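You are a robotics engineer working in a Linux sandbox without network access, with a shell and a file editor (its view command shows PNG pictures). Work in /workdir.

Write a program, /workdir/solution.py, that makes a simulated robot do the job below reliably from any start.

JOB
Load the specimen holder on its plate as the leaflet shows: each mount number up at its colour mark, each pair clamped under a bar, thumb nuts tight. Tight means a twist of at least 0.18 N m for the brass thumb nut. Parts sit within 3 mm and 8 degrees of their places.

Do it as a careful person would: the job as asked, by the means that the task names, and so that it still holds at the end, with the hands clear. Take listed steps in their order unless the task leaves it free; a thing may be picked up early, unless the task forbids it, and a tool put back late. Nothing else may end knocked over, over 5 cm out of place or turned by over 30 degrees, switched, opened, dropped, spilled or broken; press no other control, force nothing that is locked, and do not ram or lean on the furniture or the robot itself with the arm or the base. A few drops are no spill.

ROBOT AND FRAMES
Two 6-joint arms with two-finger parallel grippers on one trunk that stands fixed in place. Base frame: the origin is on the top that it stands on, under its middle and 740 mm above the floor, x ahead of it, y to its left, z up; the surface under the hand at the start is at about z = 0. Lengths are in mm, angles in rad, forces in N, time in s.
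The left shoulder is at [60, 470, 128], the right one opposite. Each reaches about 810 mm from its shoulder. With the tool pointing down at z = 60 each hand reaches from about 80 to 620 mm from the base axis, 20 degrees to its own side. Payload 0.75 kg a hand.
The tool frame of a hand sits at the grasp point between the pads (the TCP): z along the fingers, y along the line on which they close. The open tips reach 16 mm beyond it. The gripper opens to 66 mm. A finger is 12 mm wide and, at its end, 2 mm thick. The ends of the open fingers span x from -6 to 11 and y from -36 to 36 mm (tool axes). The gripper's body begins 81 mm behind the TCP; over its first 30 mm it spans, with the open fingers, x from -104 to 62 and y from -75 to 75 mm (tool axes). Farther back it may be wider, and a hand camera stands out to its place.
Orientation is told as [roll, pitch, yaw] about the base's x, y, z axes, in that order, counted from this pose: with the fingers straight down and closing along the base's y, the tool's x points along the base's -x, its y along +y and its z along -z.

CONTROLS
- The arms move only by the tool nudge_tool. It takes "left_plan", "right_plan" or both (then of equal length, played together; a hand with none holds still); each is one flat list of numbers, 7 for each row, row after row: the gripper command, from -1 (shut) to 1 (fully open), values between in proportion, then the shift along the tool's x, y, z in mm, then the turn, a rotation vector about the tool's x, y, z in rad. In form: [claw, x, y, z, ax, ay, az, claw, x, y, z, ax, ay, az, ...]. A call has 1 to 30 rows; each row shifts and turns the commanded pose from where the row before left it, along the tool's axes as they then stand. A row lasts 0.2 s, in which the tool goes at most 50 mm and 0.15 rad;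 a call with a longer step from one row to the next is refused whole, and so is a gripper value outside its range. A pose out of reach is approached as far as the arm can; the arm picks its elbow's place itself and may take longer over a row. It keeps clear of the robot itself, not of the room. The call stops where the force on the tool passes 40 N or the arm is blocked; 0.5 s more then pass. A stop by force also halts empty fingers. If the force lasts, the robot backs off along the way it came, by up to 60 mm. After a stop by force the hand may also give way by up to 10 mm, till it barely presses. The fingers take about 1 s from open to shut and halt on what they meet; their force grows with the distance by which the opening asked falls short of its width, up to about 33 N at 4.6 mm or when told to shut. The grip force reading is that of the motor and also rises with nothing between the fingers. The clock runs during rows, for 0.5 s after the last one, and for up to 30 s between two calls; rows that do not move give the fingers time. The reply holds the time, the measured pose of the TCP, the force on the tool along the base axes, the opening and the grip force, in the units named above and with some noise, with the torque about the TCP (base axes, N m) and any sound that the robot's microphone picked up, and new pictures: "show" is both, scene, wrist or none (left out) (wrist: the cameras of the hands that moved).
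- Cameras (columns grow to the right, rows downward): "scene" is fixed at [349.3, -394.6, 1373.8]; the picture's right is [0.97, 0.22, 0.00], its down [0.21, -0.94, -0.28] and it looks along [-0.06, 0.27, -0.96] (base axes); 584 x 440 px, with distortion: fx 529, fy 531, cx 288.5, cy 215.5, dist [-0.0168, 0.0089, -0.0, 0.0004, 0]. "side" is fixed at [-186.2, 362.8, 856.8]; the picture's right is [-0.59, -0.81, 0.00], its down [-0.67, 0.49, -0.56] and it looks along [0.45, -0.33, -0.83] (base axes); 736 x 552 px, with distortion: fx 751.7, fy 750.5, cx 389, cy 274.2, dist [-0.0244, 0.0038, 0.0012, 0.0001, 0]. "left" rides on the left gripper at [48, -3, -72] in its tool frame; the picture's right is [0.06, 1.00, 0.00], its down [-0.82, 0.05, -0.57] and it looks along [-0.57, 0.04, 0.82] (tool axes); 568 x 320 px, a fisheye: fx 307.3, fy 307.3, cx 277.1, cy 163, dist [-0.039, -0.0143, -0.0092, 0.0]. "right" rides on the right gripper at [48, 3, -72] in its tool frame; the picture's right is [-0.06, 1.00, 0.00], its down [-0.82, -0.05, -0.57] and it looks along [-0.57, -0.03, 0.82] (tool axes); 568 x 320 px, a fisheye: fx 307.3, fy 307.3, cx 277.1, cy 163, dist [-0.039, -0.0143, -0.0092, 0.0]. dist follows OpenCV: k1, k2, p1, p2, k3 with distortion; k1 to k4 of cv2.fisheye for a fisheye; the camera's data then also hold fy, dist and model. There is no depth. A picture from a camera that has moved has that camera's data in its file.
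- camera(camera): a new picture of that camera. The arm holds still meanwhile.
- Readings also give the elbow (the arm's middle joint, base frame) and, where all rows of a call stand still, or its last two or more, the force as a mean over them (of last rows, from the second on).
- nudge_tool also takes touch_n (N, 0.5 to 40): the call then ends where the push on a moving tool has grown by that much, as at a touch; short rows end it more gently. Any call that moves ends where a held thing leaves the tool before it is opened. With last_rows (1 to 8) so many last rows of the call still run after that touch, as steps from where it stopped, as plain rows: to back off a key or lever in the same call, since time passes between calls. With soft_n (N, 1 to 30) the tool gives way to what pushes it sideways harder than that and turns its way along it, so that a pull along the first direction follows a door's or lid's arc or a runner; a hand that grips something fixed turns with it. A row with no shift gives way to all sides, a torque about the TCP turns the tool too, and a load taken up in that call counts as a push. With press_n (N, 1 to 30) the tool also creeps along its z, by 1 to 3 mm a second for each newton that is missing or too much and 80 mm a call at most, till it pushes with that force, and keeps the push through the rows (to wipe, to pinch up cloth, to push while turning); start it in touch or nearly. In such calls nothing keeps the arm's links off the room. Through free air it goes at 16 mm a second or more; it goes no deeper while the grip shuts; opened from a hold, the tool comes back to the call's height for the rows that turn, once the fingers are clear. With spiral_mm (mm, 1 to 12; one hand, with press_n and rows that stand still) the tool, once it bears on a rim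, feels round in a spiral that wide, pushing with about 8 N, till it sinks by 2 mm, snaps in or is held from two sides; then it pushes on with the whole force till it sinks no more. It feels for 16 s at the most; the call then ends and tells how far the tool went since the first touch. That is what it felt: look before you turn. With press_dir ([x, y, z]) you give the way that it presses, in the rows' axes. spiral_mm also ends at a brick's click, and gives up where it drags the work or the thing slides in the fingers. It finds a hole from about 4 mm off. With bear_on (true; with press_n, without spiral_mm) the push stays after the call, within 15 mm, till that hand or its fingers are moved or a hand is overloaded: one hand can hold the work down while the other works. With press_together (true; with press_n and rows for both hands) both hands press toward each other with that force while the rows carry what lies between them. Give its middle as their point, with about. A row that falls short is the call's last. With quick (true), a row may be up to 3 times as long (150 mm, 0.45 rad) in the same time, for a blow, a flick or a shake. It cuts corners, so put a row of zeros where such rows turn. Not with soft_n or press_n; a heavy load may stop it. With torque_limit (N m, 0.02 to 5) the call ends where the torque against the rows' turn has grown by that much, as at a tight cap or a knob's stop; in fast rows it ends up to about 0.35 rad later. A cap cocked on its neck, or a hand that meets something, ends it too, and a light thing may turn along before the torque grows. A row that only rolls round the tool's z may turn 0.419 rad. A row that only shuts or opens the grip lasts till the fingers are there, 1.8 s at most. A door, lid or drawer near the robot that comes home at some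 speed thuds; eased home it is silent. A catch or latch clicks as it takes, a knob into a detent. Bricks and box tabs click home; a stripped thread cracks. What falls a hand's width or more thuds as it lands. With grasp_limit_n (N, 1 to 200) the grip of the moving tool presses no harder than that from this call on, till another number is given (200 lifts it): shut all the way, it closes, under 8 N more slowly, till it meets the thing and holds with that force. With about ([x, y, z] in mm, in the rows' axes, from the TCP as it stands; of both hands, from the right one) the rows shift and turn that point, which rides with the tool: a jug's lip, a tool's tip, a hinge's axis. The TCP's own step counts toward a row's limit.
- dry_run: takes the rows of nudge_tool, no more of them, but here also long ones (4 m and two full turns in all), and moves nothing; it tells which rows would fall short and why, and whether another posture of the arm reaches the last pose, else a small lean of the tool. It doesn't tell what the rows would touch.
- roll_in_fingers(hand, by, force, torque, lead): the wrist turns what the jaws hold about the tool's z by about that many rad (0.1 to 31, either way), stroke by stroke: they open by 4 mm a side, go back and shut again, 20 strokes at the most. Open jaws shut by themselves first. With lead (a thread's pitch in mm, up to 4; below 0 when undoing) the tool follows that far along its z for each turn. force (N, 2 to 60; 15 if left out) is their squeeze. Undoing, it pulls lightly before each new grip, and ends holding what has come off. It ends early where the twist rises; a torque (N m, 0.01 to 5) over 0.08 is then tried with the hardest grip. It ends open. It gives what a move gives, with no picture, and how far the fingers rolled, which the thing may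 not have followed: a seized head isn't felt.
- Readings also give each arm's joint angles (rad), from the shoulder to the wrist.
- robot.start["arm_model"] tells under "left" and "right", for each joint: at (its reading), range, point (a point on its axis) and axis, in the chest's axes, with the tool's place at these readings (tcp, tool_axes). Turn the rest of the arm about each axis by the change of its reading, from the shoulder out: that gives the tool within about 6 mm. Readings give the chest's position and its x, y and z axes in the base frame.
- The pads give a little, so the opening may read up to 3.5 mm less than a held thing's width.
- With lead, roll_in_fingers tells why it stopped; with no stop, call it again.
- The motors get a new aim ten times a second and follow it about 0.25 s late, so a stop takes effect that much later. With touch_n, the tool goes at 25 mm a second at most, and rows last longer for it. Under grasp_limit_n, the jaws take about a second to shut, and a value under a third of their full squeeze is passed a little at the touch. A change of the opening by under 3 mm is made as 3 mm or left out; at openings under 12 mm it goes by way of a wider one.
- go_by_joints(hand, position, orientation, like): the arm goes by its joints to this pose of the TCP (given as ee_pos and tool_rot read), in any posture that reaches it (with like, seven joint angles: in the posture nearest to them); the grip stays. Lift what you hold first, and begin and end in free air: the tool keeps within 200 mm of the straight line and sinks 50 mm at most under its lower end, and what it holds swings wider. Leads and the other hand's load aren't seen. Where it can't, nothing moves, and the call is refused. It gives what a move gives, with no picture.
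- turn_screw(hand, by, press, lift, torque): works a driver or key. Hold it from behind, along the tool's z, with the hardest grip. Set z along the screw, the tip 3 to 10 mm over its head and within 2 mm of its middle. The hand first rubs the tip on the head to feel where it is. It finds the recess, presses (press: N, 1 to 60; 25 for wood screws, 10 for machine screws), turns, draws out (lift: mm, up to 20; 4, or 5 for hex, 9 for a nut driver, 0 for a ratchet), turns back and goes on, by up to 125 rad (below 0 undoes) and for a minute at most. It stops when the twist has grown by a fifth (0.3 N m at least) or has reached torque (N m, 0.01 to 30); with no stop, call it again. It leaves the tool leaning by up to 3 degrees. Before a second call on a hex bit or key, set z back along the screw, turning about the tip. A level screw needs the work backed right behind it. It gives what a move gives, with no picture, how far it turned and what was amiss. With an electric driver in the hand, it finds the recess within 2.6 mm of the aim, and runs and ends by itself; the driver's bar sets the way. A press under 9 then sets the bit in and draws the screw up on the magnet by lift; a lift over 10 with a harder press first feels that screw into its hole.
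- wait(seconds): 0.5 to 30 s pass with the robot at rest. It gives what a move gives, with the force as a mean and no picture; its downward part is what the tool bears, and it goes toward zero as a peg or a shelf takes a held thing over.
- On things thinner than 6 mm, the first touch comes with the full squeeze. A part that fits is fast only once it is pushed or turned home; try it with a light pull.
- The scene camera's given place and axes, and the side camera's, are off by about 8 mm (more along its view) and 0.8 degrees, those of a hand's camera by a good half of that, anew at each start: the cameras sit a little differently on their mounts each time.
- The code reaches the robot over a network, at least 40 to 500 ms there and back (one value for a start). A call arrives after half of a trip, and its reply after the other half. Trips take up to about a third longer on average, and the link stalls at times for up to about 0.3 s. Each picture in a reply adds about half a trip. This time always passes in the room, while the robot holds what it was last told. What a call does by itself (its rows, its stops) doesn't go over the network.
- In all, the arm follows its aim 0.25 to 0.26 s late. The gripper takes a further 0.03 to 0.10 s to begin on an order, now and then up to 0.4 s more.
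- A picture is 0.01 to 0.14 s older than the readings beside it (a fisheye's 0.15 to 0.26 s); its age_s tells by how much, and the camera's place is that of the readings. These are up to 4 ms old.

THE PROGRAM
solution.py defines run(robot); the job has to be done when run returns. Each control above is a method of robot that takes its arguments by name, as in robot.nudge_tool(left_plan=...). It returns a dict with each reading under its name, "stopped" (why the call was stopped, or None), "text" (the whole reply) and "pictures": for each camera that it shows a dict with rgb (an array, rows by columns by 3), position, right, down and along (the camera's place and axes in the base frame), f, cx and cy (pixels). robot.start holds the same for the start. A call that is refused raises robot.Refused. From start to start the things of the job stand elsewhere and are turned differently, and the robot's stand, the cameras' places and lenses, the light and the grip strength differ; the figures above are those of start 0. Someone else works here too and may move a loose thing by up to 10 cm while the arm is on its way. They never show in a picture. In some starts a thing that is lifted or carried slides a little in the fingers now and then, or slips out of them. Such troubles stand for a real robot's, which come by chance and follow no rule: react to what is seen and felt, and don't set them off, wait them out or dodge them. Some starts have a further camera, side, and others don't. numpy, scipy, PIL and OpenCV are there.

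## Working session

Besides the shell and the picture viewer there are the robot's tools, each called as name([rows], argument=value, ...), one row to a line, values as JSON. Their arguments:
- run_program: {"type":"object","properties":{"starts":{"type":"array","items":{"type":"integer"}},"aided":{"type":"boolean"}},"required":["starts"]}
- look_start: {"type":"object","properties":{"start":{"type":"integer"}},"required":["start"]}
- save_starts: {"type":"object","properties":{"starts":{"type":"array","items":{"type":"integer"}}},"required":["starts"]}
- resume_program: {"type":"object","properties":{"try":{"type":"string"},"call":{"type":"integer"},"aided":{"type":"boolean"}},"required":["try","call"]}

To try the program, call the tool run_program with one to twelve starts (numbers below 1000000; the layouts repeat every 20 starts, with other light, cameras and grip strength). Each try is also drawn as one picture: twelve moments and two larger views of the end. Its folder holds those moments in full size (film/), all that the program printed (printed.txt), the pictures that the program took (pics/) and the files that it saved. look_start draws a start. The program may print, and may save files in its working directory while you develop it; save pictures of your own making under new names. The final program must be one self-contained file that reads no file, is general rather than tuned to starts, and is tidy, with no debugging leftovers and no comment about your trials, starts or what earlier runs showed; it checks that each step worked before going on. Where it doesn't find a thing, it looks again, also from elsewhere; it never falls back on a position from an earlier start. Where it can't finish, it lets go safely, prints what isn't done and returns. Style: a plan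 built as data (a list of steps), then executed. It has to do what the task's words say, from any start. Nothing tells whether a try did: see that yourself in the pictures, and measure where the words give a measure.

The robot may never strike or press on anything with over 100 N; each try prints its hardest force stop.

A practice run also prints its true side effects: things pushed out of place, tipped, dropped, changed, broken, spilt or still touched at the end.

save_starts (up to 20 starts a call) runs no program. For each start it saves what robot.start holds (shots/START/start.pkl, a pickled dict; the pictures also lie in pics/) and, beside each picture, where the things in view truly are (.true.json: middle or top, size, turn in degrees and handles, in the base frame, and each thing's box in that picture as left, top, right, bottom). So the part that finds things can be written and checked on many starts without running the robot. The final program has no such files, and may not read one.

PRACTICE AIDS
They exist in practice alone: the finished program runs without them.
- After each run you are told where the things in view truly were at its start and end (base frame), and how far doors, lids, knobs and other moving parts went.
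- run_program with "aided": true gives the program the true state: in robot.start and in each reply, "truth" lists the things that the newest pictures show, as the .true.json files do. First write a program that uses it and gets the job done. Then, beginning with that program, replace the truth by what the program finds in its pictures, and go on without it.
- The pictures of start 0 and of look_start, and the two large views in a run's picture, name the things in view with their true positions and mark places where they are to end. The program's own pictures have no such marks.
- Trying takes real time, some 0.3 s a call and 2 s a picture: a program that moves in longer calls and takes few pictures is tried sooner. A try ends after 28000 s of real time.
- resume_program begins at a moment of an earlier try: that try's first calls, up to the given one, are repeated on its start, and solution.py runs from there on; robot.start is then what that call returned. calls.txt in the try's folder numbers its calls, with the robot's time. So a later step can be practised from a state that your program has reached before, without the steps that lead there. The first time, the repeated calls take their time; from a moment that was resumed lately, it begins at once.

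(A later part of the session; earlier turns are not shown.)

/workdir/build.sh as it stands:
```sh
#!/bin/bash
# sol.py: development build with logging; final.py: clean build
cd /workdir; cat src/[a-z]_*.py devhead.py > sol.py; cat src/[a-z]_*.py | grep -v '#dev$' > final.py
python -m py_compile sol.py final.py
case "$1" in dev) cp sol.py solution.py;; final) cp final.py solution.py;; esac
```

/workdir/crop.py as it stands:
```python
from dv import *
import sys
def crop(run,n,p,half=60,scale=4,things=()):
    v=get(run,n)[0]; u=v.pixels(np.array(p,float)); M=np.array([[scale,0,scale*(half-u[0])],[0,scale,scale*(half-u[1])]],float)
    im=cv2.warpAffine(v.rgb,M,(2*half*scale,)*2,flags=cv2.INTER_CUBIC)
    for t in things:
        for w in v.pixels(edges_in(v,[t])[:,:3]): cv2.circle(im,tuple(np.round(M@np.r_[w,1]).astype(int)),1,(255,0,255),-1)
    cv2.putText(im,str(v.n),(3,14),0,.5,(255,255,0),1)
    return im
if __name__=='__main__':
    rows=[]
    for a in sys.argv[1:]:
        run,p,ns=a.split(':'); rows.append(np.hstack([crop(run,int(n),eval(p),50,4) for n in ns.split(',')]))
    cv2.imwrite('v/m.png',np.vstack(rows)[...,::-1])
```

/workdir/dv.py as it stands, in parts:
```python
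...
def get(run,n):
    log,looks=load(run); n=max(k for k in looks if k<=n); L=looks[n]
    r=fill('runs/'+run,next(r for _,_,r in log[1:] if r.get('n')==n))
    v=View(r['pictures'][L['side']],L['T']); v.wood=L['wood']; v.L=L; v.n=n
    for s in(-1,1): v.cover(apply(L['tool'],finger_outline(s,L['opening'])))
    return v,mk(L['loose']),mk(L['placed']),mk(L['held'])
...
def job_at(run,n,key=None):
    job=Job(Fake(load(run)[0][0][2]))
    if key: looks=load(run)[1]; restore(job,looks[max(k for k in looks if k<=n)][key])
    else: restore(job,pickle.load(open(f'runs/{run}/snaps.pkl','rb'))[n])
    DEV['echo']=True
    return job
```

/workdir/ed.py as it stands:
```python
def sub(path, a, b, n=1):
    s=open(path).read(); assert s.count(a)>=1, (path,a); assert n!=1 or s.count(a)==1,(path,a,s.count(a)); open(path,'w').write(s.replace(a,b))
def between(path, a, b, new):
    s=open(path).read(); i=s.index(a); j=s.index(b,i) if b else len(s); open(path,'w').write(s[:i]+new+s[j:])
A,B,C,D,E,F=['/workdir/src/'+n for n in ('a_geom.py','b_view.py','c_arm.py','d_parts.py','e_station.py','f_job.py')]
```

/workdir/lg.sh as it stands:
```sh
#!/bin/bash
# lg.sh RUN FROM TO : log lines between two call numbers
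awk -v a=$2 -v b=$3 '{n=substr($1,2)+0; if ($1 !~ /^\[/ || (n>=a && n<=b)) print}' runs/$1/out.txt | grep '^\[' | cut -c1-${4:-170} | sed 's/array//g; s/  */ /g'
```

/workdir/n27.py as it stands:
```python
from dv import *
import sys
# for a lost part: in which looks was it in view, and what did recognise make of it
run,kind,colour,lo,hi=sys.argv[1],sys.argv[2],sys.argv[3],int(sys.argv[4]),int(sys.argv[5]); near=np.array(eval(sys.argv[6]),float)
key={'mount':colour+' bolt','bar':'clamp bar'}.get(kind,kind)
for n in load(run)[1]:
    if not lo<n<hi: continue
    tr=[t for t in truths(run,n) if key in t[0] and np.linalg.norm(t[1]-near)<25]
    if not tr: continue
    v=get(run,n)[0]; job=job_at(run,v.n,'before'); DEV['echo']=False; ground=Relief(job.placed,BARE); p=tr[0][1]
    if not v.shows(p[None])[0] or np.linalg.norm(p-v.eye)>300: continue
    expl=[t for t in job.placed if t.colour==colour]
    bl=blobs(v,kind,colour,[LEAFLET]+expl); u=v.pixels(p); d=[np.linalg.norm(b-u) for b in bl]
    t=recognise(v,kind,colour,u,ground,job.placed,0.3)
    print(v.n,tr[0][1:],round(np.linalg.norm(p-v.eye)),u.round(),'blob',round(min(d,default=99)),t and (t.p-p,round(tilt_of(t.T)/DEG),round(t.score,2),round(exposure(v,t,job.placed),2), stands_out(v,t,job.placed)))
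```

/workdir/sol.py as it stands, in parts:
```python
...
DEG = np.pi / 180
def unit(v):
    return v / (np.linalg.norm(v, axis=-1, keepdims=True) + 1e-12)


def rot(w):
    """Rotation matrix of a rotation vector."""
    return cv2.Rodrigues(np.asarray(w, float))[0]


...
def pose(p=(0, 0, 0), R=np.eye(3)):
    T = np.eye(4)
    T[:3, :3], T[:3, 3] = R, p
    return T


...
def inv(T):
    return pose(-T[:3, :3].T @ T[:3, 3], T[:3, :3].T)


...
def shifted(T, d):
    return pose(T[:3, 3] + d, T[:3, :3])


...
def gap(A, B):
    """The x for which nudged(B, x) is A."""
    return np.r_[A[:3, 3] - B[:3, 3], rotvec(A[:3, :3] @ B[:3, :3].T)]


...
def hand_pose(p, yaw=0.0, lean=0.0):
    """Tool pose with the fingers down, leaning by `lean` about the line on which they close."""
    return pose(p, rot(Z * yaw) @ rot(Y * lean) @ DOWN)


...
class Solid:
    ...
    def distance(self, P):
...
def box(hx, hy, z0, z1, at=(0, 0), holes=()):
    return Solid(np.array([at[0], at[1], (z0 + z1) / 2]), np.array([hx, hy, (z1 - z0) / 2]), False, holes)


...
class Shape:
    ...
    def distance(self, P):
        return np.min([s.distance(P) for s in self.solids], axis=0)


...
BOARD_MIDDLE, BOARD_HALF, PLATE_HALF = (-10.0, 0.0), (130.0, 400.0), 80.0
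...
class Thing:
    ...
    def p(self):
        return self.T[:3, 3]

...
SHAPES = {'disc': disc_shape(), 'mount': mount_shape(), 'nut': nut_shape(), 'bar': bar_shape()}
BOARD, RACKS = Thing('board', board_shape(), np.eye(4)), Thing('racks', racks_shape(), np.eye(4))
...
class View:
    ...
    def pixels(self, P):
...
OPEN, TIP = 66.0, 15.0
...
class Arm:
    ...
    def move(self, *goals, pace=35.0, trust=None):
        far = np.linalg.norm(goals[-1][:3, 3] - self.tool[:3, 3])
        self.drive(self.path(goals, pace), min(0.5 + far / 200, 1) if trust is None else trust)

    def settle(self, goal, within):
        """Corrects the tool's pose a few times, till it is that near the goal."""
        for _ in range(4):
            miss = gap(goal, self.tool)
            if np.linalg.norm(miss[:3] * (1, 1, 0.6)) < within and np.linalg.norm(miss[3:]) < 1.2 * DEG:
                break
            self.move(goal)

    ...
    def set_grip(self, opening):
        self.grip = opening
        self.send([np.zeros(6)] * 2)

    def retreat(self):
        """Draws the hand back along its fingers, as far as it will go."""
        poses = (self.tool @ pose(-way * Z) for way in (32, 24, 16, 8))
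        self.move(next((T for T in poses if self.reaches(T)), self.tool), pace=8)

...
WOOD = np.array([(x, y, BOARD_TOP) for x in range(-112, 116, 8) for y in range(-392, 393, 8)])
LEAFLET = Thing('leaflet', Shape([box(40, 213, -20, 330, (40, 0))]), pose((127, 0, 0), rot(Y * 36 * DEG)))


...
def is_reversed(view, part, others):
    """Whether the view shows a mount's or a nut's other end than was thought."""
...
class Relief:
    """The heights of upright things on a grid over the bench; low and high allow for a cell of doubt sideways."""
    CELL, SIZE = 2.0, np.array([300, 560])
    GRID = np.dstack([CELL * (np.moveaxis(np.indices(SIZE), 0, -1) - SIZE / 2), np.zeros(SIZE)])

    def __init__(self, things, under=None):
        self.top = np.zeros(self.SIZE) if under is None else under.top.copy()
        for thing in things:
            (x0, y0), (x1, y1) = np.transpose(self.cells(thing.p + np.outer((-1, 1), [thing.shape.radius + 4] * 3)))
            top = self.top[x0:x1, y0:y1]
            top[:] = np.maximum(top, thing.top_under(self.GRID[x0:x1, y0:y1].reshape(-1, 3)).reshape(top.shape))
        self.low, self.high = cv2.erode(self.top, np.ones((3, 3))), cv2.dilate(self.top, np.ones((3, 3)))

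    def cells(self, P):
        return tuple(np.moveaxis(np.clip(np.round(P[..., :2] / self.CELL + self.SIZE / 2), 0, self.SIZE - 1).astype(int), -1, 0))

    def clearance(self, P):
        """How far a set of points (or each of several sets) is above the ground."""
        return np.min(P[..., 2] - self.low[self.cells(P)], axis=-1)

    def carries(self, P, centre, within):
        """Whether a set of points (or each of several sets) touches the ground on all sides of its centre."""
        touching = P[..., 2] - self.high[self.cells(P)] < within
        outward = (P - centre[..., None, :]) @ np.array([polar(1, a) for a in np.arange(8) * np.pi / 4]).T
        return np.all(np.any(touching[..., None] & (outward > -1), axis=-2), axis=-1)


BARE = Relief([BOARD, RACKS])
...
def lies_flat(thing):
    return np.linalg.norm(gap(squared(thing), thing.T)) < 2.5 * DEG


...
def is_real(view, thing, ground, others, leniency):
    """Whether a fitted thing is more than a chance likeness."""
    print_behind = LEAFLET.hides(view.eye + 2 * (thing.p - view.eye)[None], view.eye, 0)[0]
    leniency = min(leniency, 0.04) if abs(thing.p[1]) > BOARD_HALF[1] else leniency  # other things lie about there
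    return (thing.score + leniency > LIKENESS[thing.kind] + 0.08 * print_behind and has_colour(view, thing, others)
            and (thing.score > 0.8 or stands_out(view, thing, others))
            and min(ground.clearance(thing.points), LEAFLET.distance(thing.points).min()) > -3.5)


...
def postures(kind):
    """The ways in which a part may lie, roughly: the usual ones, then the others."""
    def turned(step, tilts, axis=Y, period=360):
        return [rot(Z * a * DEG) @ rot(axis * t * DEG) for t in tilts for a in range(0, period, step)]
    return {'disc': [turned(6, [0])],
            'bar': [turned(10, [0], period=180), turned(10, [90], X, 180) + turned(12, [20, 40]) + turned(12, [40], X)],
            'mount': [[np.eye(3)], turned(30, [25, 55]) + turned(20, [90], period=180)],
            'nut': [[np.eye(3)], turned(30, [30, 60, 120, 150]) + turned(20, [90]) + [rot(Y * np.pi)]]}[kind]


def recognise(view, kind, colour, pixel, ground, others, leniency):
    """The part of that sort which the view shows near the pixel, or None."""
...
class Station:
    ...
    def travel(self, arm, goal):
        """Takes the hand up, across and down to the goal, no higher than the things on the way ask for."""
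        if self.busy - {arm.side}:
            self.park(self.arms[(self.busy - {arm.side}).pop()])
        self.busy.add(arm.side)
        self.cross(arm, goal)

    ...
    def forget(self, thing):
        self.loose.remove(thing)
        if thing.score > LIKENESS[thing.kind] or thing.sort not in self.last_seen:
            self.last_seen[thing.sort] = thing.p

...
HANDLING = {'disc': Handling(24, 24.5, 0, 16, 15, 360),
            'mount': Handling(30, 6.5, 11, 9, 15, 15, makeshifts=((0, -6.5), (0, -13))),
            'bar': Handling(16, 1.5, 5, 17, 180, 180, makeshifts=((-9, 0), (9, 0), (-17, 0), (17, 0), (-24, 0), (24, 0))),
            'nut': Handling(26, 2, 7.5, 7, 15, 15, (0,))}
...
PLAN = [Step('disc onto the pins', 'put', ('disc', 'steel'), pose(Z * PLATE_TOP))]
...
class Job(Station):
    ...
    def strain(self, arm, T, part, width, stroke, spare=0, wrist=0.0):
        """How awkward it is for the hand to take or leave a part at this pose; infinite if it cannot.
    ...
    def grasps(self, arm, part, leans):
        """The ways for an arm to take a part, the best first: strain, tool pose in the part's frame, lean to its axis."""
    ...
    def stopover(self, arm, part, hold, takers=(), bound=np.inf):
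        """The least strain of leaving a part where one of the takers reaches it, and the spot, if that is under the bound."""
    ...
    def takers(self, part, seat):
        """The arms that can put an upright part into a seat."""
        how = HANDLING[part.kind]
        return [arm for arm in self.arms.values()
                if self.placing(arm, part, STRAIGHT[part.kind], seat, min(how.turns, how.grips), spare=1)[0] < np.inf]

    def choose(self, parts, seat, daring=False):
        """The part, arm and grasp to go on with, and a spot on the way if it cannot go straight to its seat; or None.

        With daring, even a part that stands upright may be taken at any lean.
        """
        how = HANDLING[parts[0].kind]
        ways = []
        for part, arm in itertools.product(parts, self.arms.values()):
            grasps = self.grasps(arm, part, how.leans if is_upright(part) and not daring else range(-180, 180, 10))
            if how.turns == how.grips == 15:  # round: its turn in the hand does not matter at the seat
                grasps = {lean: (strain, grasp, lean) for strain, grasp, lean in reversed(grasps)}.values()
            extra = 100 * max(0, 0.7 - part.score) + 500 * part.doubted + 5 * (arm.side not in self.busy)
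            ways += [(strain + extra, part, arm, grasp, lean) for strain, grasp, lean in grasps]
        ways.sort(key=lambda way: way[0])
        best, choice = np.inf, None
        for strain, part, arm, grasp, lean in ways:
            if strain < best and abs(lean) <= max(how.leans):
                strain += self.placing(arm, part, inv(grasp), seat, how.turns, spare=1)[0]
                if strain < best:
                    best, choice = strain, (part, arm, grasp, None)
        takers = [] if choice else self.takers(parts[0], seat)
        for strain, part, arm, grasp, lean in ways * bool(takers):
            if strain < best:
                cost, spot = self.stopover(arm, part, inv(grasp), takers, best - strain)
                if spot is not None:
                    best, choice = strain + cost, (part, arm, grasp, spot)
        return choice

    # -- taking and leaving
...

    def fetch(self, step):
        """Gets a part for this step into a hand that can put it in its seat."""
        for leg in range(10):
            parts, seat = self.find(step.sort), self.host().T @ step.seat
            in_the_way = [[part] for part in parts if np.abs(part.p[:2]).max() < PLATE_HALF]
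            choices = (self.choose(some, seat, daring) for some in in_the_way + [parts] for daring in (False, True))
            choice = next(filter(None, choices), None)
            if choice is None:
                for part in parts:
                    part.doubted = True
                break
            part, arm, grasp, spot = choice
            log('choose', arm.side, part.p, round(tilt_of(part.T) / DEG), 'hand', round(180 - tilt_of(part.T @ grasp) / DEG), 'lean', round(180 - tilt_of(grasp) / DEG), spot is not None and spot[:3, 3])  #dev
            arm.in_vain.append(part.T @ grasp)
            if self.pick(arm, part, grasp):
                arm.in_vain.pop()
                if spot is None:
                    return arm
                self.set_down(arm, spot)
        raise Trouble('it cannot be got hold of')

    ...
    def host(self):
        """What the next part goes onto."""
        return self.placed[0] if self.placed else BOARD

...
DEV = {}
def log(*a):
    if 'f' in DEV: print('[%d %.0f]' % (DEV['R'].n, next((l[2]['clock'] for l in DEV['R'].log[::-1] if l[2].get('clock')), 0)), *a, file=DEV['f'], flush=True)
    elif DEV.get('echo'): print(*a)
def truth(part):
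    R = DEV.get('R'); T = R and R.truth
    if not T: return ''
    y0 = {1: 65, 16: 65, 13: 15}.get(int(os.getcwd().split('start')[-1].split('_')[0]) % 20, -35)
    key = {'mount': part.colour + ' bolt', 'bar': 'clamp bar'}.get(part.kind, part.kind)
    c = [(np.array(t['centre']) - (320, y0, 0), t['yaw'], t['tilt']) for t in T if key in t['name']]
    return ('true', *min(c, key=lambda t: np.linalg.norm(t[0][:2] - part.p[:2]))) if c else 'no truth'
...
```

View /workdir/v/m.png

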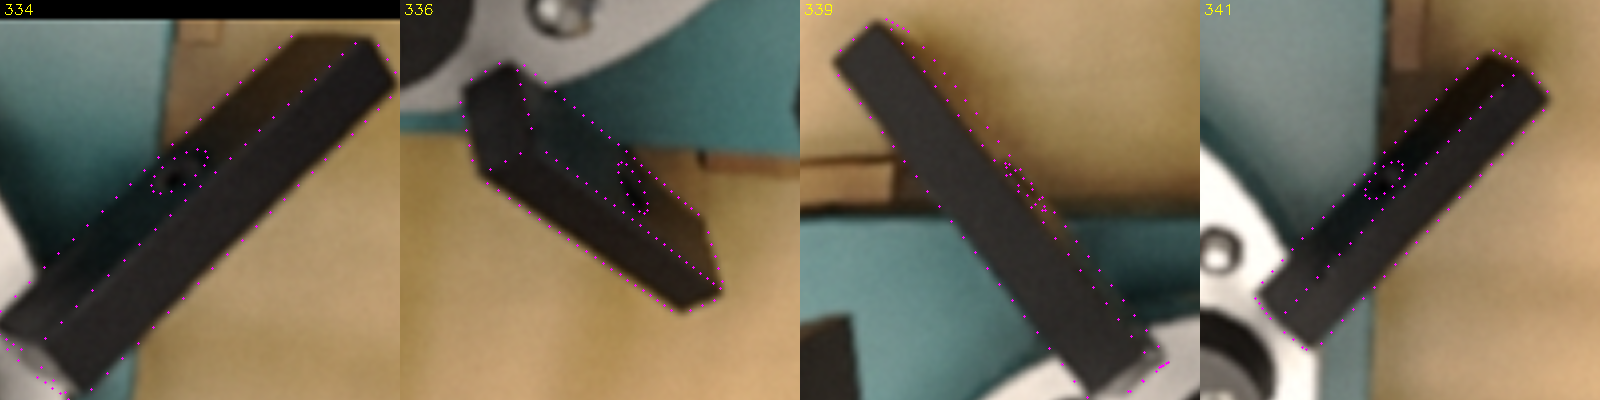

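```bash
cd /workdir && python - <<'E'
from ed import *
sub(D,"""            'bar': [turned(10, [0], period=180), turned(10, [90], X, 180) + turned(12, [20, 40]) + turned(12, [40], X)],
""","""            'bar': [turned(10, [0], period=180), turned(10, [90], X, 180) + turned(12, [20, 40]) + turned(12, [40], X)
                    + [R @ rot(X * np.pi / 2) for R in turned(12, [20])]],
""")
E
./build.sh dev; cat > n32.py <<'E'
from dv import *
import crop
run='038_start3002'; p=np.array([127,-87,25.]); ims=[]
for slope in (0,1):
  B=Relief([BOARD,RACKS])
  if slope: B.top=np.maximum(B.top,np.maximum(0,(Relief.GRID[...,0]-127)/np.tan(36*DEG))*(abs(Relief.GRID[...,1])<213))
  for n in (198,205,207,209,215,227):
    v=get(run,n)[0]; job=job_at(run,v.n,'before'); DEV['echo']=False; ground=Relief(job.placed,B)
    t=recognise(v,'mount','green',v.pixels(p),ground,job.placed,.3)
    print(slope,n,t and (t.p,t.T[:3,2],round(t.score,2),is_reversed(v,t,job.placed),LEAFLET.distance(t.points).min().round(1)))
R=rot(Y*121*DEG)
t=Thing('mount',SHAPES['mount'],pose(p,R),'green',.9); print(t.T[:3,2],LEAFLET.distance(t.points).min(),BARE.clearance(t.points))
job=job_at(run,198,'before'); job.loose.append(t)
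for a in job.arms.values(): print(a.side,[(round(s),l) for s,g,l in job.grasps(a,t,range(-180,180,10))][:6])
step=PLAN[4]; print(job.choose([t],job.host().T@step.seat))
E
python n32.py; python n27.py 038_start1014 bar black 332 400 "(-40,85,33)"
```

```text
0 198 (array([121.62, -87.12,  31.55]), array([-0.83,  0.  ,  0.56]), 0.7, True, 11.4)
0 205 None
0 207 None
0 209 (array([128.34, -87.16,  21.96]), array([-0.83,  0.01,  0.56]), 0.54, True, 0.3)
0 215 None
0 227 (array([127.64, -84.76,  23.68]), array([-0.84, -0.03,  0.55]), 0.61, True, 1.6)
1 198 (array([127.32, -87.27,  25.07]), array([-0.83,  0.01,  0.55]), 0.76, True, 2.9)
1 205 (array([126.85, -86.76,  25.48]), array([-0.83, -0.  ,  0.56]), 0.76, True, 3.6)
1 207 (array([128.21, -88.21,  24.48]), array([-0.84,  0.1 ,  0.53]), 0.62, True, 0.7)
1 209 (array([128.34, -87.16,  21.96]), array([-0.83,  0.01,  0.56]), 0.68, True, 0.3)
1 215 (array([123.43, -87.75,  28.17]), array([-0.23, -0.32,  0.92]), 0.58, False, 1.2)
1 227 (array([127.64, -84.76,  23.68]), array([-0.84, -0.03,  0.55]), 0.75, True, 1.6)
[ 0.86  0.   -0.52] 2.45454107167879 3.2248840492899085
left []
right [(460, 120), (467, -130), (477, -140), (478, 120), (486, 130), (486, 120)]
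(Thing(kind='mount', shape=Shape(solids=[Solid(centre=array([0., 0., 0.]), half=array([15., 15., 11.]), round=True, holes=())], edges=array([[ 14.68,   1.45,  11.  ,  -0.1 ,   1.  ,   0.  ],
       [ 14.11,   4.28,  11.  ,  -0.29,   0.96,   0.  ],
       [ 13.01,   6.95,  11.  ,  -0.47,   0.88,   0.  ],
       [ 11.4 ,   9.36,  11.  ,  -0.63,   0.77,   0.  ],
       [  9.36,  11.4 ,  11.  ,  -0.77,   0.63,   0.  ],
       [  6.95,  13.01,  11.  ,  -0.88,   0.47,   0.  ],
       [  4.28,  14.11,  11.  ,  -0.96,   0.29,   0.  ],
       [  1.45,  14.68,  11.  ,  -1.  ,   0.1 ,   0.  ],
       [ -1.45,  14.68,  11.  ,  -1.  ,  -0.1 ,   0.  ],
       [ -4.28,  14.11,  11.  ,  -0.96,  -0.29,   0.  ],
       [ -6.95,  13.01,  11.  ,  -0.88,  -0.47,   0.  ],
       [ -9.36,  11.4 ,  11.  ,  -0.77,  -0.63,   0.  ],
       [-11.4 ,   9.36,  11.  ,  -0.63,  -0.77,   0.  ],
       [-13.01,   6.95,  11.  ,  -0.47,  -0.88,   0.  ],
       [-14.11,   4.28,  11.  ,  -0.29,  -0.96,   0.  ],
       [-14.68,   1.45,  11.  ,  -0.1 ,  -1.  ,   0.  ],
       [-14.68,  -1.45,  11.  ,   0.1 ,  -1.  ,   0.  ],
       [-14.11,  -4.28,  11.  ,   0.29,  -0.96,   0.  ],
       [-13.01,  -6.95,  11.  ,   0.47,  -0.88,   0.  ],
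       [-11.4 ,  -9.36,  11.  ,   0.63,  -0.77,   0.  ],
       [ -9.36, -11.4 ,  11.  ,   0.77,  -0.63,   0.  ],
       [ -6.95, -13.01,  11.  ,   0.88,  -0.47,   0.  ],
       [ -4.28, -14.11,  11.  ,   0.96,  -0.29,   0.  ],
       [ -1.45, -14.68,  11.  ,   1.  ,  -0.1 ,   0.  ],
       [  1.45, -14.68,  11.  ,   1.  ,   0.1 ,   0.  ],
       [  4.28, -14.11,  11.  ,   0.96,   0.29,   0.  ],
       [  6.95, -13.01,  11.  ,   0.88,   0.47,   0.  ],
       [  9.36, -11.4 ,  11.  ,   0.77,   0.63,   0.  ],
       [ 11.4 ,  -9.36,  11.  ,   0.63,   0.77,   0.  ],
       [ 13.01,  -6.95,  11.  ,   0.47,   0.88,   0.  ],
       [ 14.11,  -4.28,  11.  ,   0.29,   0.96,   0.  ],
       [ 14.68,  -1.45,  11.  ,   0.1 ,   1.  ,   0.  ],
       [ 14.83,   1.46, -11.  ,  -0.1 ,   1.  ,   0.  ],
       [ 14.26,   4.33, -11.  ,  -0.29,   0.96,   0.  ],
       [ 13.14,   7.02, -11.  ,  -0.47,   0.88,   0.  ],
       [ 11.52,   9.45, -11.  ,  -0.63,   0.77,   0.  ],
       [  9.45,  11.52, -11.  ,  -0.77,   0.63,   0.  ],
       [  7.02,  13.14, -11.  ,  -0.88,   0.47,   0.  ],
       [  4.33,  14.26, -11.  ,  -0.96,   0.29,   0.  ],
       [  1.46,  14.83, -11.  ,  -1.  ,   0.1 ,   0.  ],
       [ -1.46,  14.83, -11.  ,  -1.  ,  -0.1 ,   0.  ],
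       [ -4.33,  14.26, -11.  ,  -0.96,  -0.29,   0.  ],
       [ -7.02,  13.14, -11.  ,  -0.88,  -0.47,   0.  ],
       [ -9.45,  11.52, -11.  ,  -0.77,  -0.63,   0.  ],
       [-11.52,   9.45, -11.  ,  -0.63,  -0.77,   0.  ],
       [-13.14,   7.02, -11.  ,  -0.47,  -0.88,   0.  ],
       [-14.26,   4.33, -11.  ,  -0.29,  -0.96,   0.  ],
       [-14.83,   1.46, -11.  ,  -0.1 ,  -1.  ,   0.  ],
       [-14.83,  -1.46, -11.  ,   0.1 ,  -1.  ,   0.  ],
       [-14.26,  -4.33, -11.  ,   0.29,  -0.96,   0.  ],
       [-13.14,  -7.02, -11.  ,   0.47,  -0.88,   0.  ],
       [-11.52,  -9.45, -11.  ,   0.63,  -0.77,   0.  ],
       [ -9.45, -11.52, -11.  ,   0.77,  -0.63,   0.  ],
       [ -7.02, -13.14, -11.  ,   0.88,  -0.47,   0.  ],
       [ -4.33, -14.26, -11.  ,   0.96,  -0.29,   0.  ],
       [ -1.46, -14.83, -11.  ,   1.  ,  -0.1 ,   0.  ],
       [  1.46, -14.83, -11.  ,   1.  ,   0.1 ,   0.  ],
       [  4.33, -14.26, -11.  ,   0.96,   0.29,   0.  ],
       [  7.02, -13.14, -11.  ,   0.88,   0.47,   0.  ],
       [  9.45, -11.52, -11.  ,   0.77,   0.63,   0.  ],
       [ 11.52,  -9.45, -11.  ,   0.63,   0.77,   0.  ],
       [ 13.14,  -7.02, -11.  ,   0.47,   0.88,   0.  ],
       [ 14.26,  -4.33, -11.  ,   0.29,   0.96,   0.  ],
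       [ 14.83,  -1.46, -11.  ,   0.1 ,   1.  ,   0.  ]]), outlined=[Solid(centre=array([0., 0., 0.]), half=array([15., 15., 11.]), round=True, holes=())]), T=array([[ -0.52,   0.  ,   0.86, 127.  ],
       [  0.  ,   1.  ,   0.  , -87.  ],
       [ -0.86,   0.  ,  -0.52,  25.  ],
       [  0.  ,   0.  ,   0.  ,   1.  ]]), colour='green', score=0.9, doubted=False), <sol.Arm object at 0x7f2cb6816b30>, array([[ -0.5 ,  -0.  ,   0.87,  -9.71],
       [  0.  ,  -1.  ,  -0.  ,   0.  ],
       [  0.87,   0.  ,   0.5 , -12.68],
       [  0.  ,   0.  ,   0.  ,   1.  ]]), array([[   0.,   -1.,    0.,   70.],
       [   1.,    0.,    0., -220.],
       [   0.,    0.,    1.,   23.],
       [   0.,    0.,    0.,    1.]]))
334 (array([-40.,  85.,  33.]), 135.0, 80) 170 [323.  45.] blob 15 (array([-0.36, -0.19, -0.09]), 100, 0.62, 0.92, True)
336 (array([-40.,  85.,  33.]), 135.0, 80) 200 [327. 150.] blob 13 (array([-1.06,  0.13, -0.24]), 100, 0.67, 1.0, True)
339 (array([-40.,  85.,  33.]), 135.0, 80) 180 [208.  61.] blob 17 (array([-0.27, -1.18,  0.4 ]), 100, 0.42, 0.95, True)
341 (array([-40.,  85.,  33.]), 135.0, 80) 234 [266. 115.] blob 3 (array([-1.  , -0.  ,  0.35]), 100, 0.74, 1.0, True)
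356 (array([-40.,  85.,  33.]), 135.0, 80) 287 [475. 126.] blob 13 (array([  7.64,  13.07, -13.  ]), 90, 0.55, 0.77, True)
358 (array([-40.,  85.,  33.]), 135.0, 80) 269 [487.  15.] blob 9 None
371 (array([-40.,  85.,  33.]), 135.0, 80) 277 [52. 10.] blob 24 None
```

```bash
cd /workdir && python - <<'E'
from ed import *
sub(D,"""LEAFLET = Thing('leaflet', Shape([box(40, 213, -20, 330, (40, 0))]), pose((127, 0, 0), rot(Y * 36 * DEG)))
""","""LEAFLET_HALF, LEAFLET_LEAN = 213.0, 36 * DEG
LEAFLET = Thing('leaflet', Shape([box(40, LEAFLET_HALF, -20, 330, (40, 0))]), pose(127 * X, rot(Y * LEAFLET_LEAN)))
""")
sub(D,"""    \"\"\"The heights of upright things on a grid over the bench; low and high allow for a cell of doubt sideways.\"\"\"
""","""    \"\"\"The heights of the leaflet and of upright things on a grid; low and high allow for a cell of doubt sideways.\"\"\"
""")
sub(D,"""np.zeros(SIZE)])

    def __init__(self, things, under=None):
        self.top = np.zeros(self.SIZE) if under is None else under.top.copy()
""","""np.zeros(SIZE)])
    SLOPE = np.maximum(0, GRID[..., 0] - LEAFLET.p[0]) / np.tan(LEAFLET_LEAN) * (np.abs(GRID[..., 1]) < LEAFLET_HALF)

    def __init__(self, things, under=None):
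        self.top = (self.SLOPE if under is None else under.top).copy()
""")
sub(D,"""        return tuple(np.moveaxis(np.clip(np.round(P[..., :2] / self.CELL + self.SIZE / 2), 0, self.SIZE - 1).astype(int), -1, 0))
""","""        cells = np.clip(np.round(P[..., :2] / self.CELL + self.SIZE / 2), 0, self.SIZE - 1)
        return tuple(np.moveaxis(cells.astype(int), -1, 0))
""")
sub(D,"""            and min(ground.clearance(thing.points), LEAFLET.distance(thing.points).min()) > -3.5)""","""            and ground.clearance(thing.points) > -3.5)""")
E
./build.sh dev; grep -n "TROUBLE\|DROP\|STEP" runs/038_start3012/out.txt | cut -c1-200 | tail -14;  grep "choose\|found\|pick\|forget\|revers" runs/038_start3012/out.txt | tail -22 | cut -c1-220; cat n12.py
```

```text
81:[65 163] STEP red mount 1 into its pocket
110:[85 201] STEP red mount 2 into its pocket
118:[92 218] DROP mount [-45.52 -79.23  76.13]
119:[92 218] TROUBLE injected drop None
120:[94 221] STEP red mount 2 into its pocket
152:[115 259] STEP green mount 1 into its pocket
160:[122 276] DROP mount [  1.43 -46.21  91.73]
161:[122 276] TROUBLE injected drop None
162:[124 279] STEP green mount 1 into its pocket
173:[130 300] TROUBLE it cannot be got hold of None
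174:[132 320] STEP green mount 1 into its pocket
188:[140 354] TROUBLE it cannot be got hold of None
189:[142 373] STEP green mount 1 into its pocket
357:[289 741] TROUBLE it cannot be got hold of None
[151 406]    found nut brass [ -82.94 -344.5    19.5 ] 0 0.82
[166 435] choose right [ -2.04 -39.22  48.56] 43 hand 25 lean 20 False
[170 452]  pick mount green [  0.25 -43.17  44.74] 0.74 change [ 2.3  -3.95 -3.82] [-5.18 -4.25  0.97] ('true', array([  0., -44.,  42.]), -175.0, 47)
[170 452] choose right [ -57.28 -277.44   22.97] 0 hand 0 lean 0 [ -65. -280.   23.]
[172 472]  pick mount green [ -57.25 -276.08   22.99] 0.94 change [0.02 1.36 0.02] [-0.    0.    0.37] ('true', array([ -58., -277.,   23.]), -157.0, 0)
[183 490]    forget nut brass [  24.4  -365.07   19.51] 0.74
[183 490] choose right [ -64.22 -280.57   23.02] 0 hand 0 lean 0 [ -65. -280.   23.]
[185 505]  pick mount green [ -64.34 -280.39   23.03] 0.88 change [-0.12  0.18  0.01] [-0.   -0.    0.95] ('true', array([ -65., -281.,   23.]), -158.0, 0)
[197 524] choose right [ -64.26 -279.91   23.02] 0 hand 0 lean 0 [ -65. -280.   23.]
[199 537]  pick mount green [ -64.58 -279.56   23.02] 0.9 change [-0.32  0.36  0.  ] [-0.   -0.    1.33] ('true', array([ -65., -280.,   23.]), -160.0, 0)
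[210 555] choose right [ -63.94 -279.61   23.09] 0 hand 0 lean 0 [ -65. -280.   23.]
[212 568]  pick mount green [ -64.02 -279.49   23.01] 0.9 change [-0.07  0.12 -0.08] [-0.   -0.    1.08] ('true', array([ -64., -280.,   23.]), -163.0, 0)
[223 585] choose right [ -64.72 -280.01   23.1 ] 0 hand 0 lean 0 [ -65. -280.   23.]
[225 598]  pick mount green [ -64.82 -279.87   23.04] 0.88 change [-0.1   0.14 -0.06] [-0.  -0.   1.2] ('true', array([ -65., -281.,   23.]), -163.0, 0)
[236 616] choose right [ -64.78 -279.87   23.08] 0 hand 0 lean 0 [ -65. -280.   23.]
[238 630]  pick mount green [ -64.8  -280.     23.04] 0.86 change [-0.02 -0.13 -0.04] [-0.   -0.   -0.42] ('true', array([ -65., -281.,   23.]), -165.0, 0)
[249 648] choose right [ -63.58 -279.67   23.07] 0 hand 0 lean 0 [ -65. -280.   23.]
[251 661]  pick mount green [ -63.79 -279.63   23.01] 0.88 change [-0.21  0.04 -0.07] [-0.   -0.   -1.05] ('true', array([ -64., -280.,   23.]), -165.0, 0)
[263 680] choose right [ -63.67 -279.42   23.09] 0 hand 0 lean 0 [ -65. -280.   23.]
[265 694]  pick mount green [ -63.82 -279.26   23.01] 0.88 change [-0.15  0.16 -0.08] [-0.   -0.    0.03] ('true', array([ -64., -280.,   23.]), -164.0, 0)
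[276 711] choose right [ -64.35 -279.35   23.09] 0 hand 0 lean 0 [ -65. -280.   23.]
[278 724]  pick mount green [ -64.2  -279.28   23.03] 0.9 change [ 0.15  0.06 -0.06] [-0.   -0.   -0.22] ('true', array([ -65., -280.,   23.]), -165.0, 0)
from dv import *
import sys
for run,n,si in (('033_start3012',130,3),('033_start3012',177,3),('033_start3010',220,5),('033_start3010',517,5),('033_start3010',319,5)):
    job=job_at(run,n,'after'); step=PLAN[si]; seat=job.host().T@step.seat; parts=[t for t in job.loose if t.sort==step.sort and np.linalg.norm(t.p[:2])<70]
    print(run,n,[(t.p,t.T[:3,2],round(t.score,2),t.doubted) for t in parts],[t for t in truths(run,n) if step.sort[1] in t[0] and np.linalg.norm(t[1][:2])<70], len(job.placed))
    for arm in job.arms.values():
        g=job.grasps(arm,parts[0],range(-180,180,10))
        print('  ',arm.side,len(g),[(round(s),l,round(180-tilt_of(parts[0].T@gr)/DEG)) for s,gr,l in g[:6]])
        for s,gr,l in g[:3]: print('      ',job.stopover(arm,parts[0],inv(gr),job.takers(parts[0],seat))[0])
```

```bash
cd /workdir && python crop.py 038_start3012:0,-44,42:126,128,130,170; ./lg.sh 038_start3012 124 171 200 | grep -v "  look\|crossed" | head -40; ls exp
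```

```text
[124 279] STEP green mount 1 into its pocket
[124 279] MARK
[126 283] look right 95 0.9 [ 1.13 0.86 -0.89] [-0.19 0.03 0. ]
[128 292] look right 120 0.84 [ 0.92 -0.7 -0.56] [ 0.01 0.32 -0.01]
[128 292] found mount green [ -0.62 -42.03 44.73] 47 0.83
[128 292] choose right [ -0.62 -42.03 44.73] 47 hand 23 lean 30 [ -20. -140. 23.]
[130 300] look right 134 0.89 [ 0.51 -0.4 -0.14] [-0.15 0.07 -0.04]
[130 300] pick mount green [ -0.87 -41.14 45.21] 0.87 change [-0.25 0.89 0.48] [-4.2 -1.2 -0.34] ('true', ([ 0., -44., 42.]), -175.0, 47)
[130 300] TROUBLE it cannot be got hold of None
[132 320] STEP green mount 1 into its pocket
[132 320] MARK
[134 324] look right 117 0.99 [ 0.05 0.66 -0.11] [-0.18 -0.04 -0.06]
[134 324] choose right [ -1.54 -46.14 45.12] 51 hand 10 lean 60 [ -65. -140. 23.]
[136 338] look right 123 0.98 [-0.13 0.19 -0.36] [ 0.09 -0.04 0.09]
[136 338] forget mount green [ -1.54 -46.14 45.12] 0.59
[136 338] pick mount green [ -1.54 -46.14 45.12] 0.75 change [0. 0. 0.] [0. 0. 0.] ('true', ([ 0., -44., 42.]), -175.0, 47)
[138 345] look right 99 0.88 [ 0.96 1.39 -0.89] [-0.26 0.03 0. ]
[138 345] found mount green [ -1.92 -43.79 45.34] 48 0.73
[140 354] look right 143 0.9 [ 1.04 -0.27 -0.65] [0.03 0.4 0.03]
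[140 354] TROUBLE it cannot be got hold of None
[142 373] STEP green mount 1 into its pocket
[142 373] MARK
[144 379] look right 105 0.92 [ 1.21 1.01 -0.97] [-0.17 0.06 0.03]
[146 388] look right 171 0.88 [ 0.61 -0.05 -0.42] [ 0.01 0.14 -0.01]
[149 399] look right 178 0.92 [ 0.83 -0.22 -0.43] [0.1 0.1 0.01]
[151 406] look right 204 0.94 [-1.16 1.96 -0.94] [-0.21 -0.19 -0.17]
[151 406] found mount green [ -57.28 -277.44 22.97] 0 0.95
[151 406] found nut brass [ -82.94 -344.5 19.5 ] 0 0.82
[153 411] look right 215 0.96 [-1.65 0.05 -0.8 ] [ 0.02 -0.33 -0.13]
[155 414] look right 130 0.98 [-0.26 2.11 -1. ] [-0.26 -0.17 -0.24]
[157 417] look right 154 0.99 [-0.18 -0.56 -0.69] [ 0.14 -0.11 0.07]
[159 421] look right 170 1.0 [-0.52 0.46 -0.38] [-0.03 -0.02 -0.08]
[161 424] look right 122 0.97 [ 0.37 0.74 -0.4 ] [-0.11 0.03 -0.09]
[164 432] look left 191 0.96 [ 0.21 1.24 -0.09] [-0.12 0.01 -0.09]
[166 435] look left 94 0.94 [0.25 0.32 0.15] [-0.04 0.07 0. ]
[166 435] choose right [ -2.04 -39.22 48.56] 43 hand 25 lean 20 False
[170 452] look right 136 0.94 [ 0.92 -1.17 -0.55] [0.18 0.19 0.08]
[170 452] pick mount green [ 0.25 -43.17 44.74] 0.74 change [ 2.3 -3.95 -3.82] [-5.18 -4.25 0.97] ('true', ([ 0., -44., 42.]), -175.0, 47)
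[170 452] choose right [ -57.28 -277.44 22.97] 0 hand 0 lean 0 [ -65. -280. 23.]
b1.py
c_arm2.py
fa.py
fb.py
fc.py
flip.py
fric.py
n1.py
n2.py
n3.py
n4.py
oa.py
one.py
one2.py
s1.py
ta.py
trim.py
```

View /workdir/v/m.png

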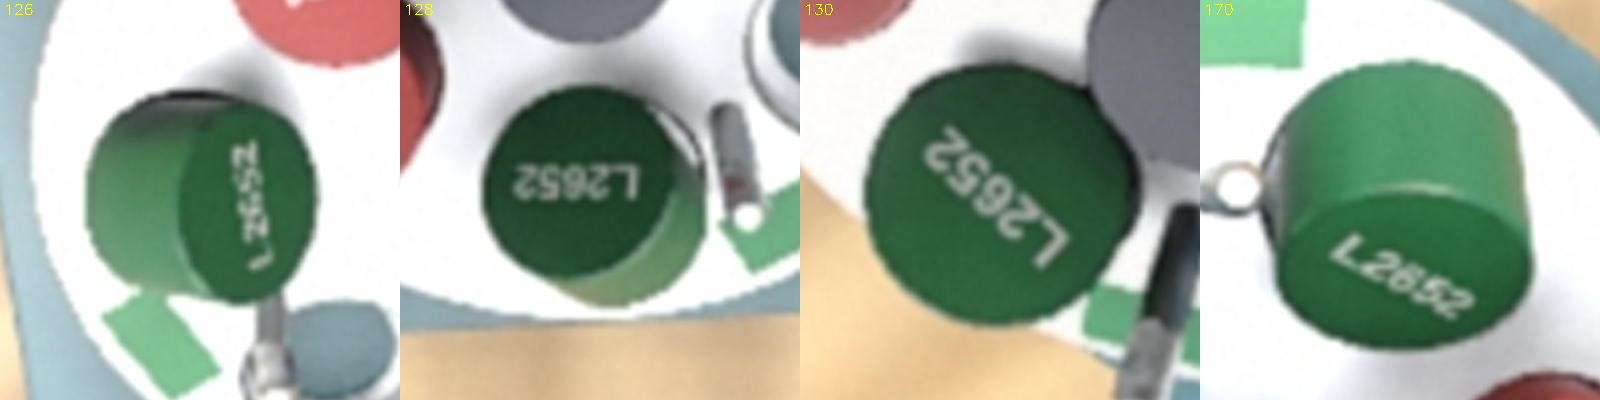

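```bash
cd /workdir && python - <<'E'
from ed import *
sub(F,"""    def fetch(self, step):""","""    def prod(self, part):
        \"\"\"Pushes with shut fingers on the upper rim of a round part that is wedged aslant, to stand it on end.\"\"\"
        normal = part.T[:3, 2] * np.sign(part.T[2, 2])
        rim = part.p + normal * HANDLING[part.kind].foot + unit(Z - normal * normal[2]) * HANDLING[part.kind].width / 4
        push, heading = -unit(unit(normal * (1, 1, 0)) + 0.6 * Z), np.arctan2(normal[1], normal[0])
        ways = [(arm, [hand_pose(rim + push * way, heading + turn * DEG) @ pose(-TIP * Z) for way in (-14, 5, 16)])
                for arm in self.arms.values() for turn in range(0, 360, 30)]
        strains = [sum(self.strain(arm, T, part, 0, 0) for T in poses) for arm, poses in ways]
        arm, poses = ways[np.argmin(strains)]
        if min(strains) < np.inf:
            self.travel(arm, shifted(poses[0], 25 * Z))
            arm.set_grip(0)
            arm.settle(poses[0], 1.5)
            arm.move(*poses[1:], pace=4, trust=0)
            log('prodded', gap(arm.tool, poses[-1])[:3], arm.reply[arm.side + '_ft_force'])  #dev
            arm.retreat()
            self.forget(part)
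            self.lost = part
        return min(strains) < np.inf

    def fetch(self, step):""")
sub(F,"""            choices = (self.choose(some, seat, daring) for some in in_the_way + [parts] for daring in (False, True))
            choice = next(filter(None, choices), None)
            if choice is None:
""","""            choices = (self.choose(some, seat, daring) for some in in_the_way or [parts] for daring in (False, True))
            choice = next(filter(None, choices), None)
            if choice is None and any(self.prod(part) for part, in in_the_way if part.kind == 'mount' and not lies_flat(part)):
                continue
            if choice is None:
""")
E
./build.sh dev; echo "038_start3012 132" > resume.txt; grep -n "^ *13[0-3]\b" runs/038_start3012/calls.txt | cut -c1-150
```

```text
130:130 300.5 s camera
131:131 317.5 s nudge_tool
132:132 319.8 s nudge_tool
133:133 324.0 s nudge_tool
```

```bash
cd /workdir && python - <<'E'
from ed import *
between(F,"            in_the_way = [[part] for part in parts","            if choice is None:\n                for part in parts:","""            on_plate = [part for part in parts if np.abs(part.p[:2]).max() < PLATE_HALF]  # these are in the way
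            choice = self.choose(on_plate, seat)
            if choice is None and any(map(self.prod, on_plate)):
                continue
            choice = choice or self.choose(parts, seat)
""")
sub(F,"""        With daring, even a part that stands upright may be taken at any lean.
        \"\"\"
        how = HANDLING[parts[0].kind]
        ways = []
        for part, arm in itertools.product(parts, self.arms.values()):
            grasps""","""        With daring, which is tried last, even a part that stands upright may be taken at any lean.
        \"\"\"
        ways = []
        for part, arm in itertools.product(parts, self.arms.values()):
            how = HANDLING[part.kind]
            grasps""")
sub(F,"""        takers = [] if choice else self.takers(parts[0], seat)
        for strain, part, arm, grasp, lean in ways * bool(takers):
            if strain < best:
                cost, spot = self.stopover(arm, part, inv(grasp), takers, best - strain)
                if spot is not None:
                    best, choice = strain + cost, (part, arm, grasp, spot)
        return choice
""","""        takers = {part: [] if choice else self.takers(part, seat) for part in parts}
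        for strain, part, arm, grasp, lean in ways:
            if strain < best and takers[part]:
                cost, spot = self.stopover(arm, part, inv(grasp), takers[part], best - strain)
                if spot is not None:
                    best, choice = strain + cost, (part, arm, grasp, spot)
        return choice if choice or daring else self.choose(parts, seat, daring=True)
""")
between(F,"    def prod(self, part):","    def fetch(",'''    def prod(self, part):
        """Pushes with shut fingers on the upper rim of a mount that is wedged aslant, and tells if it could."""
        if part.kind != 'mount' or lies_flat(part):
            return False
        normal = part.T[:3, 2] * np.sign(part.T[2, 2])
        rim = part.p + 11 * normal + 8 * unit(Z - normal * normal[2])
        push = -unit(unit(normal * (1, 1, 0)) + 0.6 * Z)
        ways = [(arm, [hand_pose(rim + push * way, yaw * DEG) @ pose(-TIP * Z) for way in (-14, 5, 16)])
                for arm in self.arms.values() for yaw in range(0, 360, 30)]
        strains = [sum(self.strain(arm, T, part, 0, 0) for T in poses) for arm, poses in ways]
        if min(strains) == np.inf:
            return False
        arm, poses = ways[np.argmin(strains)]
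        self.travel(arm, shifted(poses[0], 25 * Z))
        arm.set_grip(0)
        arm.settle(poses[0], 1.5)
        self.forget(part)
        self.lost = part
        arm.move(*poses[1:], pace=4, trust=0)
        log('prodded', gap(arm.tool, poses[-1])[:3], arm.reply[arm.side + '_ft_force'], truth(part))  #dev
        arm.retreat()
        return True

''')
E
./build.sh dev; cat > n33.py <<'E'
from dv import *
job=job_at('038_start3012',130,'after'); step=PLAN[3]; seat=job.host().T@step.seat
part=[t for t in job.loose if t.sort==step.sort and np.linalg.norm(t.p[:2])<70][0]
print(part.p,part.T[:3,2],job.choose([part],seat) is None)
job.travel=lambda arm,T:(_ for _ in ()).throw(Exception(str((arm.side,T))))
try: print(job.prod(part))
except Exception as e: print(e)
E
python n33.py
```

```text
[ -0.87 -41.14  45.21] [-0.26  0.74  0.62] True
('right', array([[ -0.5 ,  -0.87,   0.  ,  -6.1 ],
       [ -0.87,   0.5 ,   0.  , -26.39],
       [  0.  ,   0.  ,  -1.  , 105.51],
       [  0.  ,   0.  ,   0.  ,   1.  ]]))
```

```bash
cd /workdir && python - <<'E'
from ed import *
sub(F,"""        self.travel(arm, shifted(poses[0], 25 * Z))
        arm.set_grip(0)
        arm.settle""","""        arm.set_grip(0)
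        self.travel(arm, shifted(poses[0], 25 * Z))
        arm.settle""")
E
./build.sh dev; cat resume.txt
```

```text
038_start3012 132
```

resume_program(try="038_start3012", call=132, aided=true)

```text
start 3012: the program ran to its end; ended at 3619 s after 1213 calls; force stops 0; side effects: none; picture: runs/039_start3012/film.png
truly, at the start (base frame, mm): six-place holder disc middle [320.0, 160.0, 41.0], turned -90.0 degrees; red bolt section mount middle [270.0, -175.0, 23.0], turned -90.0 degrees; red bolt section mount middle [360.0, -295.0, 23.0], turned -90.0 degrees; mount clamp bar middle [265.0, 300.0, 25.0], turned -90.0 degrees; green bolt section mount middle [366.0, -248.0, 23.0], turned 156.0 degrees; green bolt section mount middle [262.0, -312.0, 23.0], turned -157.0 degrees; mount clamp bar middle [320.0, 300.0, 25.0], turned -90.0 degrees; black bolt section mount middle [398.0, -186.0, 23.0], turned 22.0 degrees; black bolt section mount middle [251.0, -228.0, 23.0], turned 129.0 degrees; mount clamp bar middle [375.0, 300.0, 25.0], turned -90.0 degrees; brass thumb nut middle [236.0, -379.0, 20.0], turned -60.0 degrees; brass thumb nut middle [344.0, -400.0, 20.0], turned -114.0 degrees; brass thumb nut middle [417.0, -399.0, 20.0], turned 34.0 degrees; loading plate middle [320.0, -35.0, 26.0], turned -90.0 degrees; specimen holder work board middle [310.0, -35.0, 10.0], turned -90.0 degrees; specimen holder leaflet middle [545.0, -35.0, 133.0], turned -90.0 degrees
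truly, at the end (base frame, mm): six-place holder disc middle [320.0, -36.0, 45.0], turned -90.0 degrees; red bolt section mount middle [281.0, -58.0, 38.0], turned -69.0 degrees; red bolt section mount middle [281.0, -13.0, 38.0], turned -40.0 degrees; mount clamp bar middle [265.0, 300.0, 25.0], turned -90.0 degrees; green bolt section mount middle [320.0, -81.0, 38.0], turned -87.0 degrees; green bolt section mount middle [262.0, -312.0, 23.0], turned -157.0 degrees; mount clamp bar middle [320.0, 300.0, 25.0], turned -90.0 degrees; black bolt section mount middle [398.0, -186.0, 23.0], turned 22.0 degrees; black bolt section mount middle [251.0, -228.0, 23.0], turned 129.0 degrees; mount clamp bar middle [375.0, 300.0, 25.0], turned -90.0 degrees; brass thumb nut middle [236.0, -379.0, 20.0], turned -60.0 degrees; brass thumb nut middle [344.0, -400.0, 20.0], turned -114.0 degrees; brass thumb nut middle [417.0, -399.0, 20.0], turned 34.0 degrees; orange cloth middle [279.0, -532.0, 22.0], its own corners [[346.0, -505.0, 17.0], [326.0, -617.0, 22.0], [333.0, -561.0, 52.0], [242.0, -446.0, 1.0]], 22% lying open; specimen holder work board middle [310.0, -35.0, 10.0], turned -90.0 degrees; loading plate middle [320.0, -35.0, 26.0], turned -90.0 degrees
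green mount 1 into its pocket: injected drop
green mount 2 into its pocket: it is not to be seen
green mount 2 into its pocket: it is not to be seen
green mount 2 into its pocket: it is not to be seen
green mount 2 into its pocket: it is not to be seen
Not done: green mount 2 into its pocket
Not done: black mount 1 into its pocket
Not done: black mount 2 into its pocket
```

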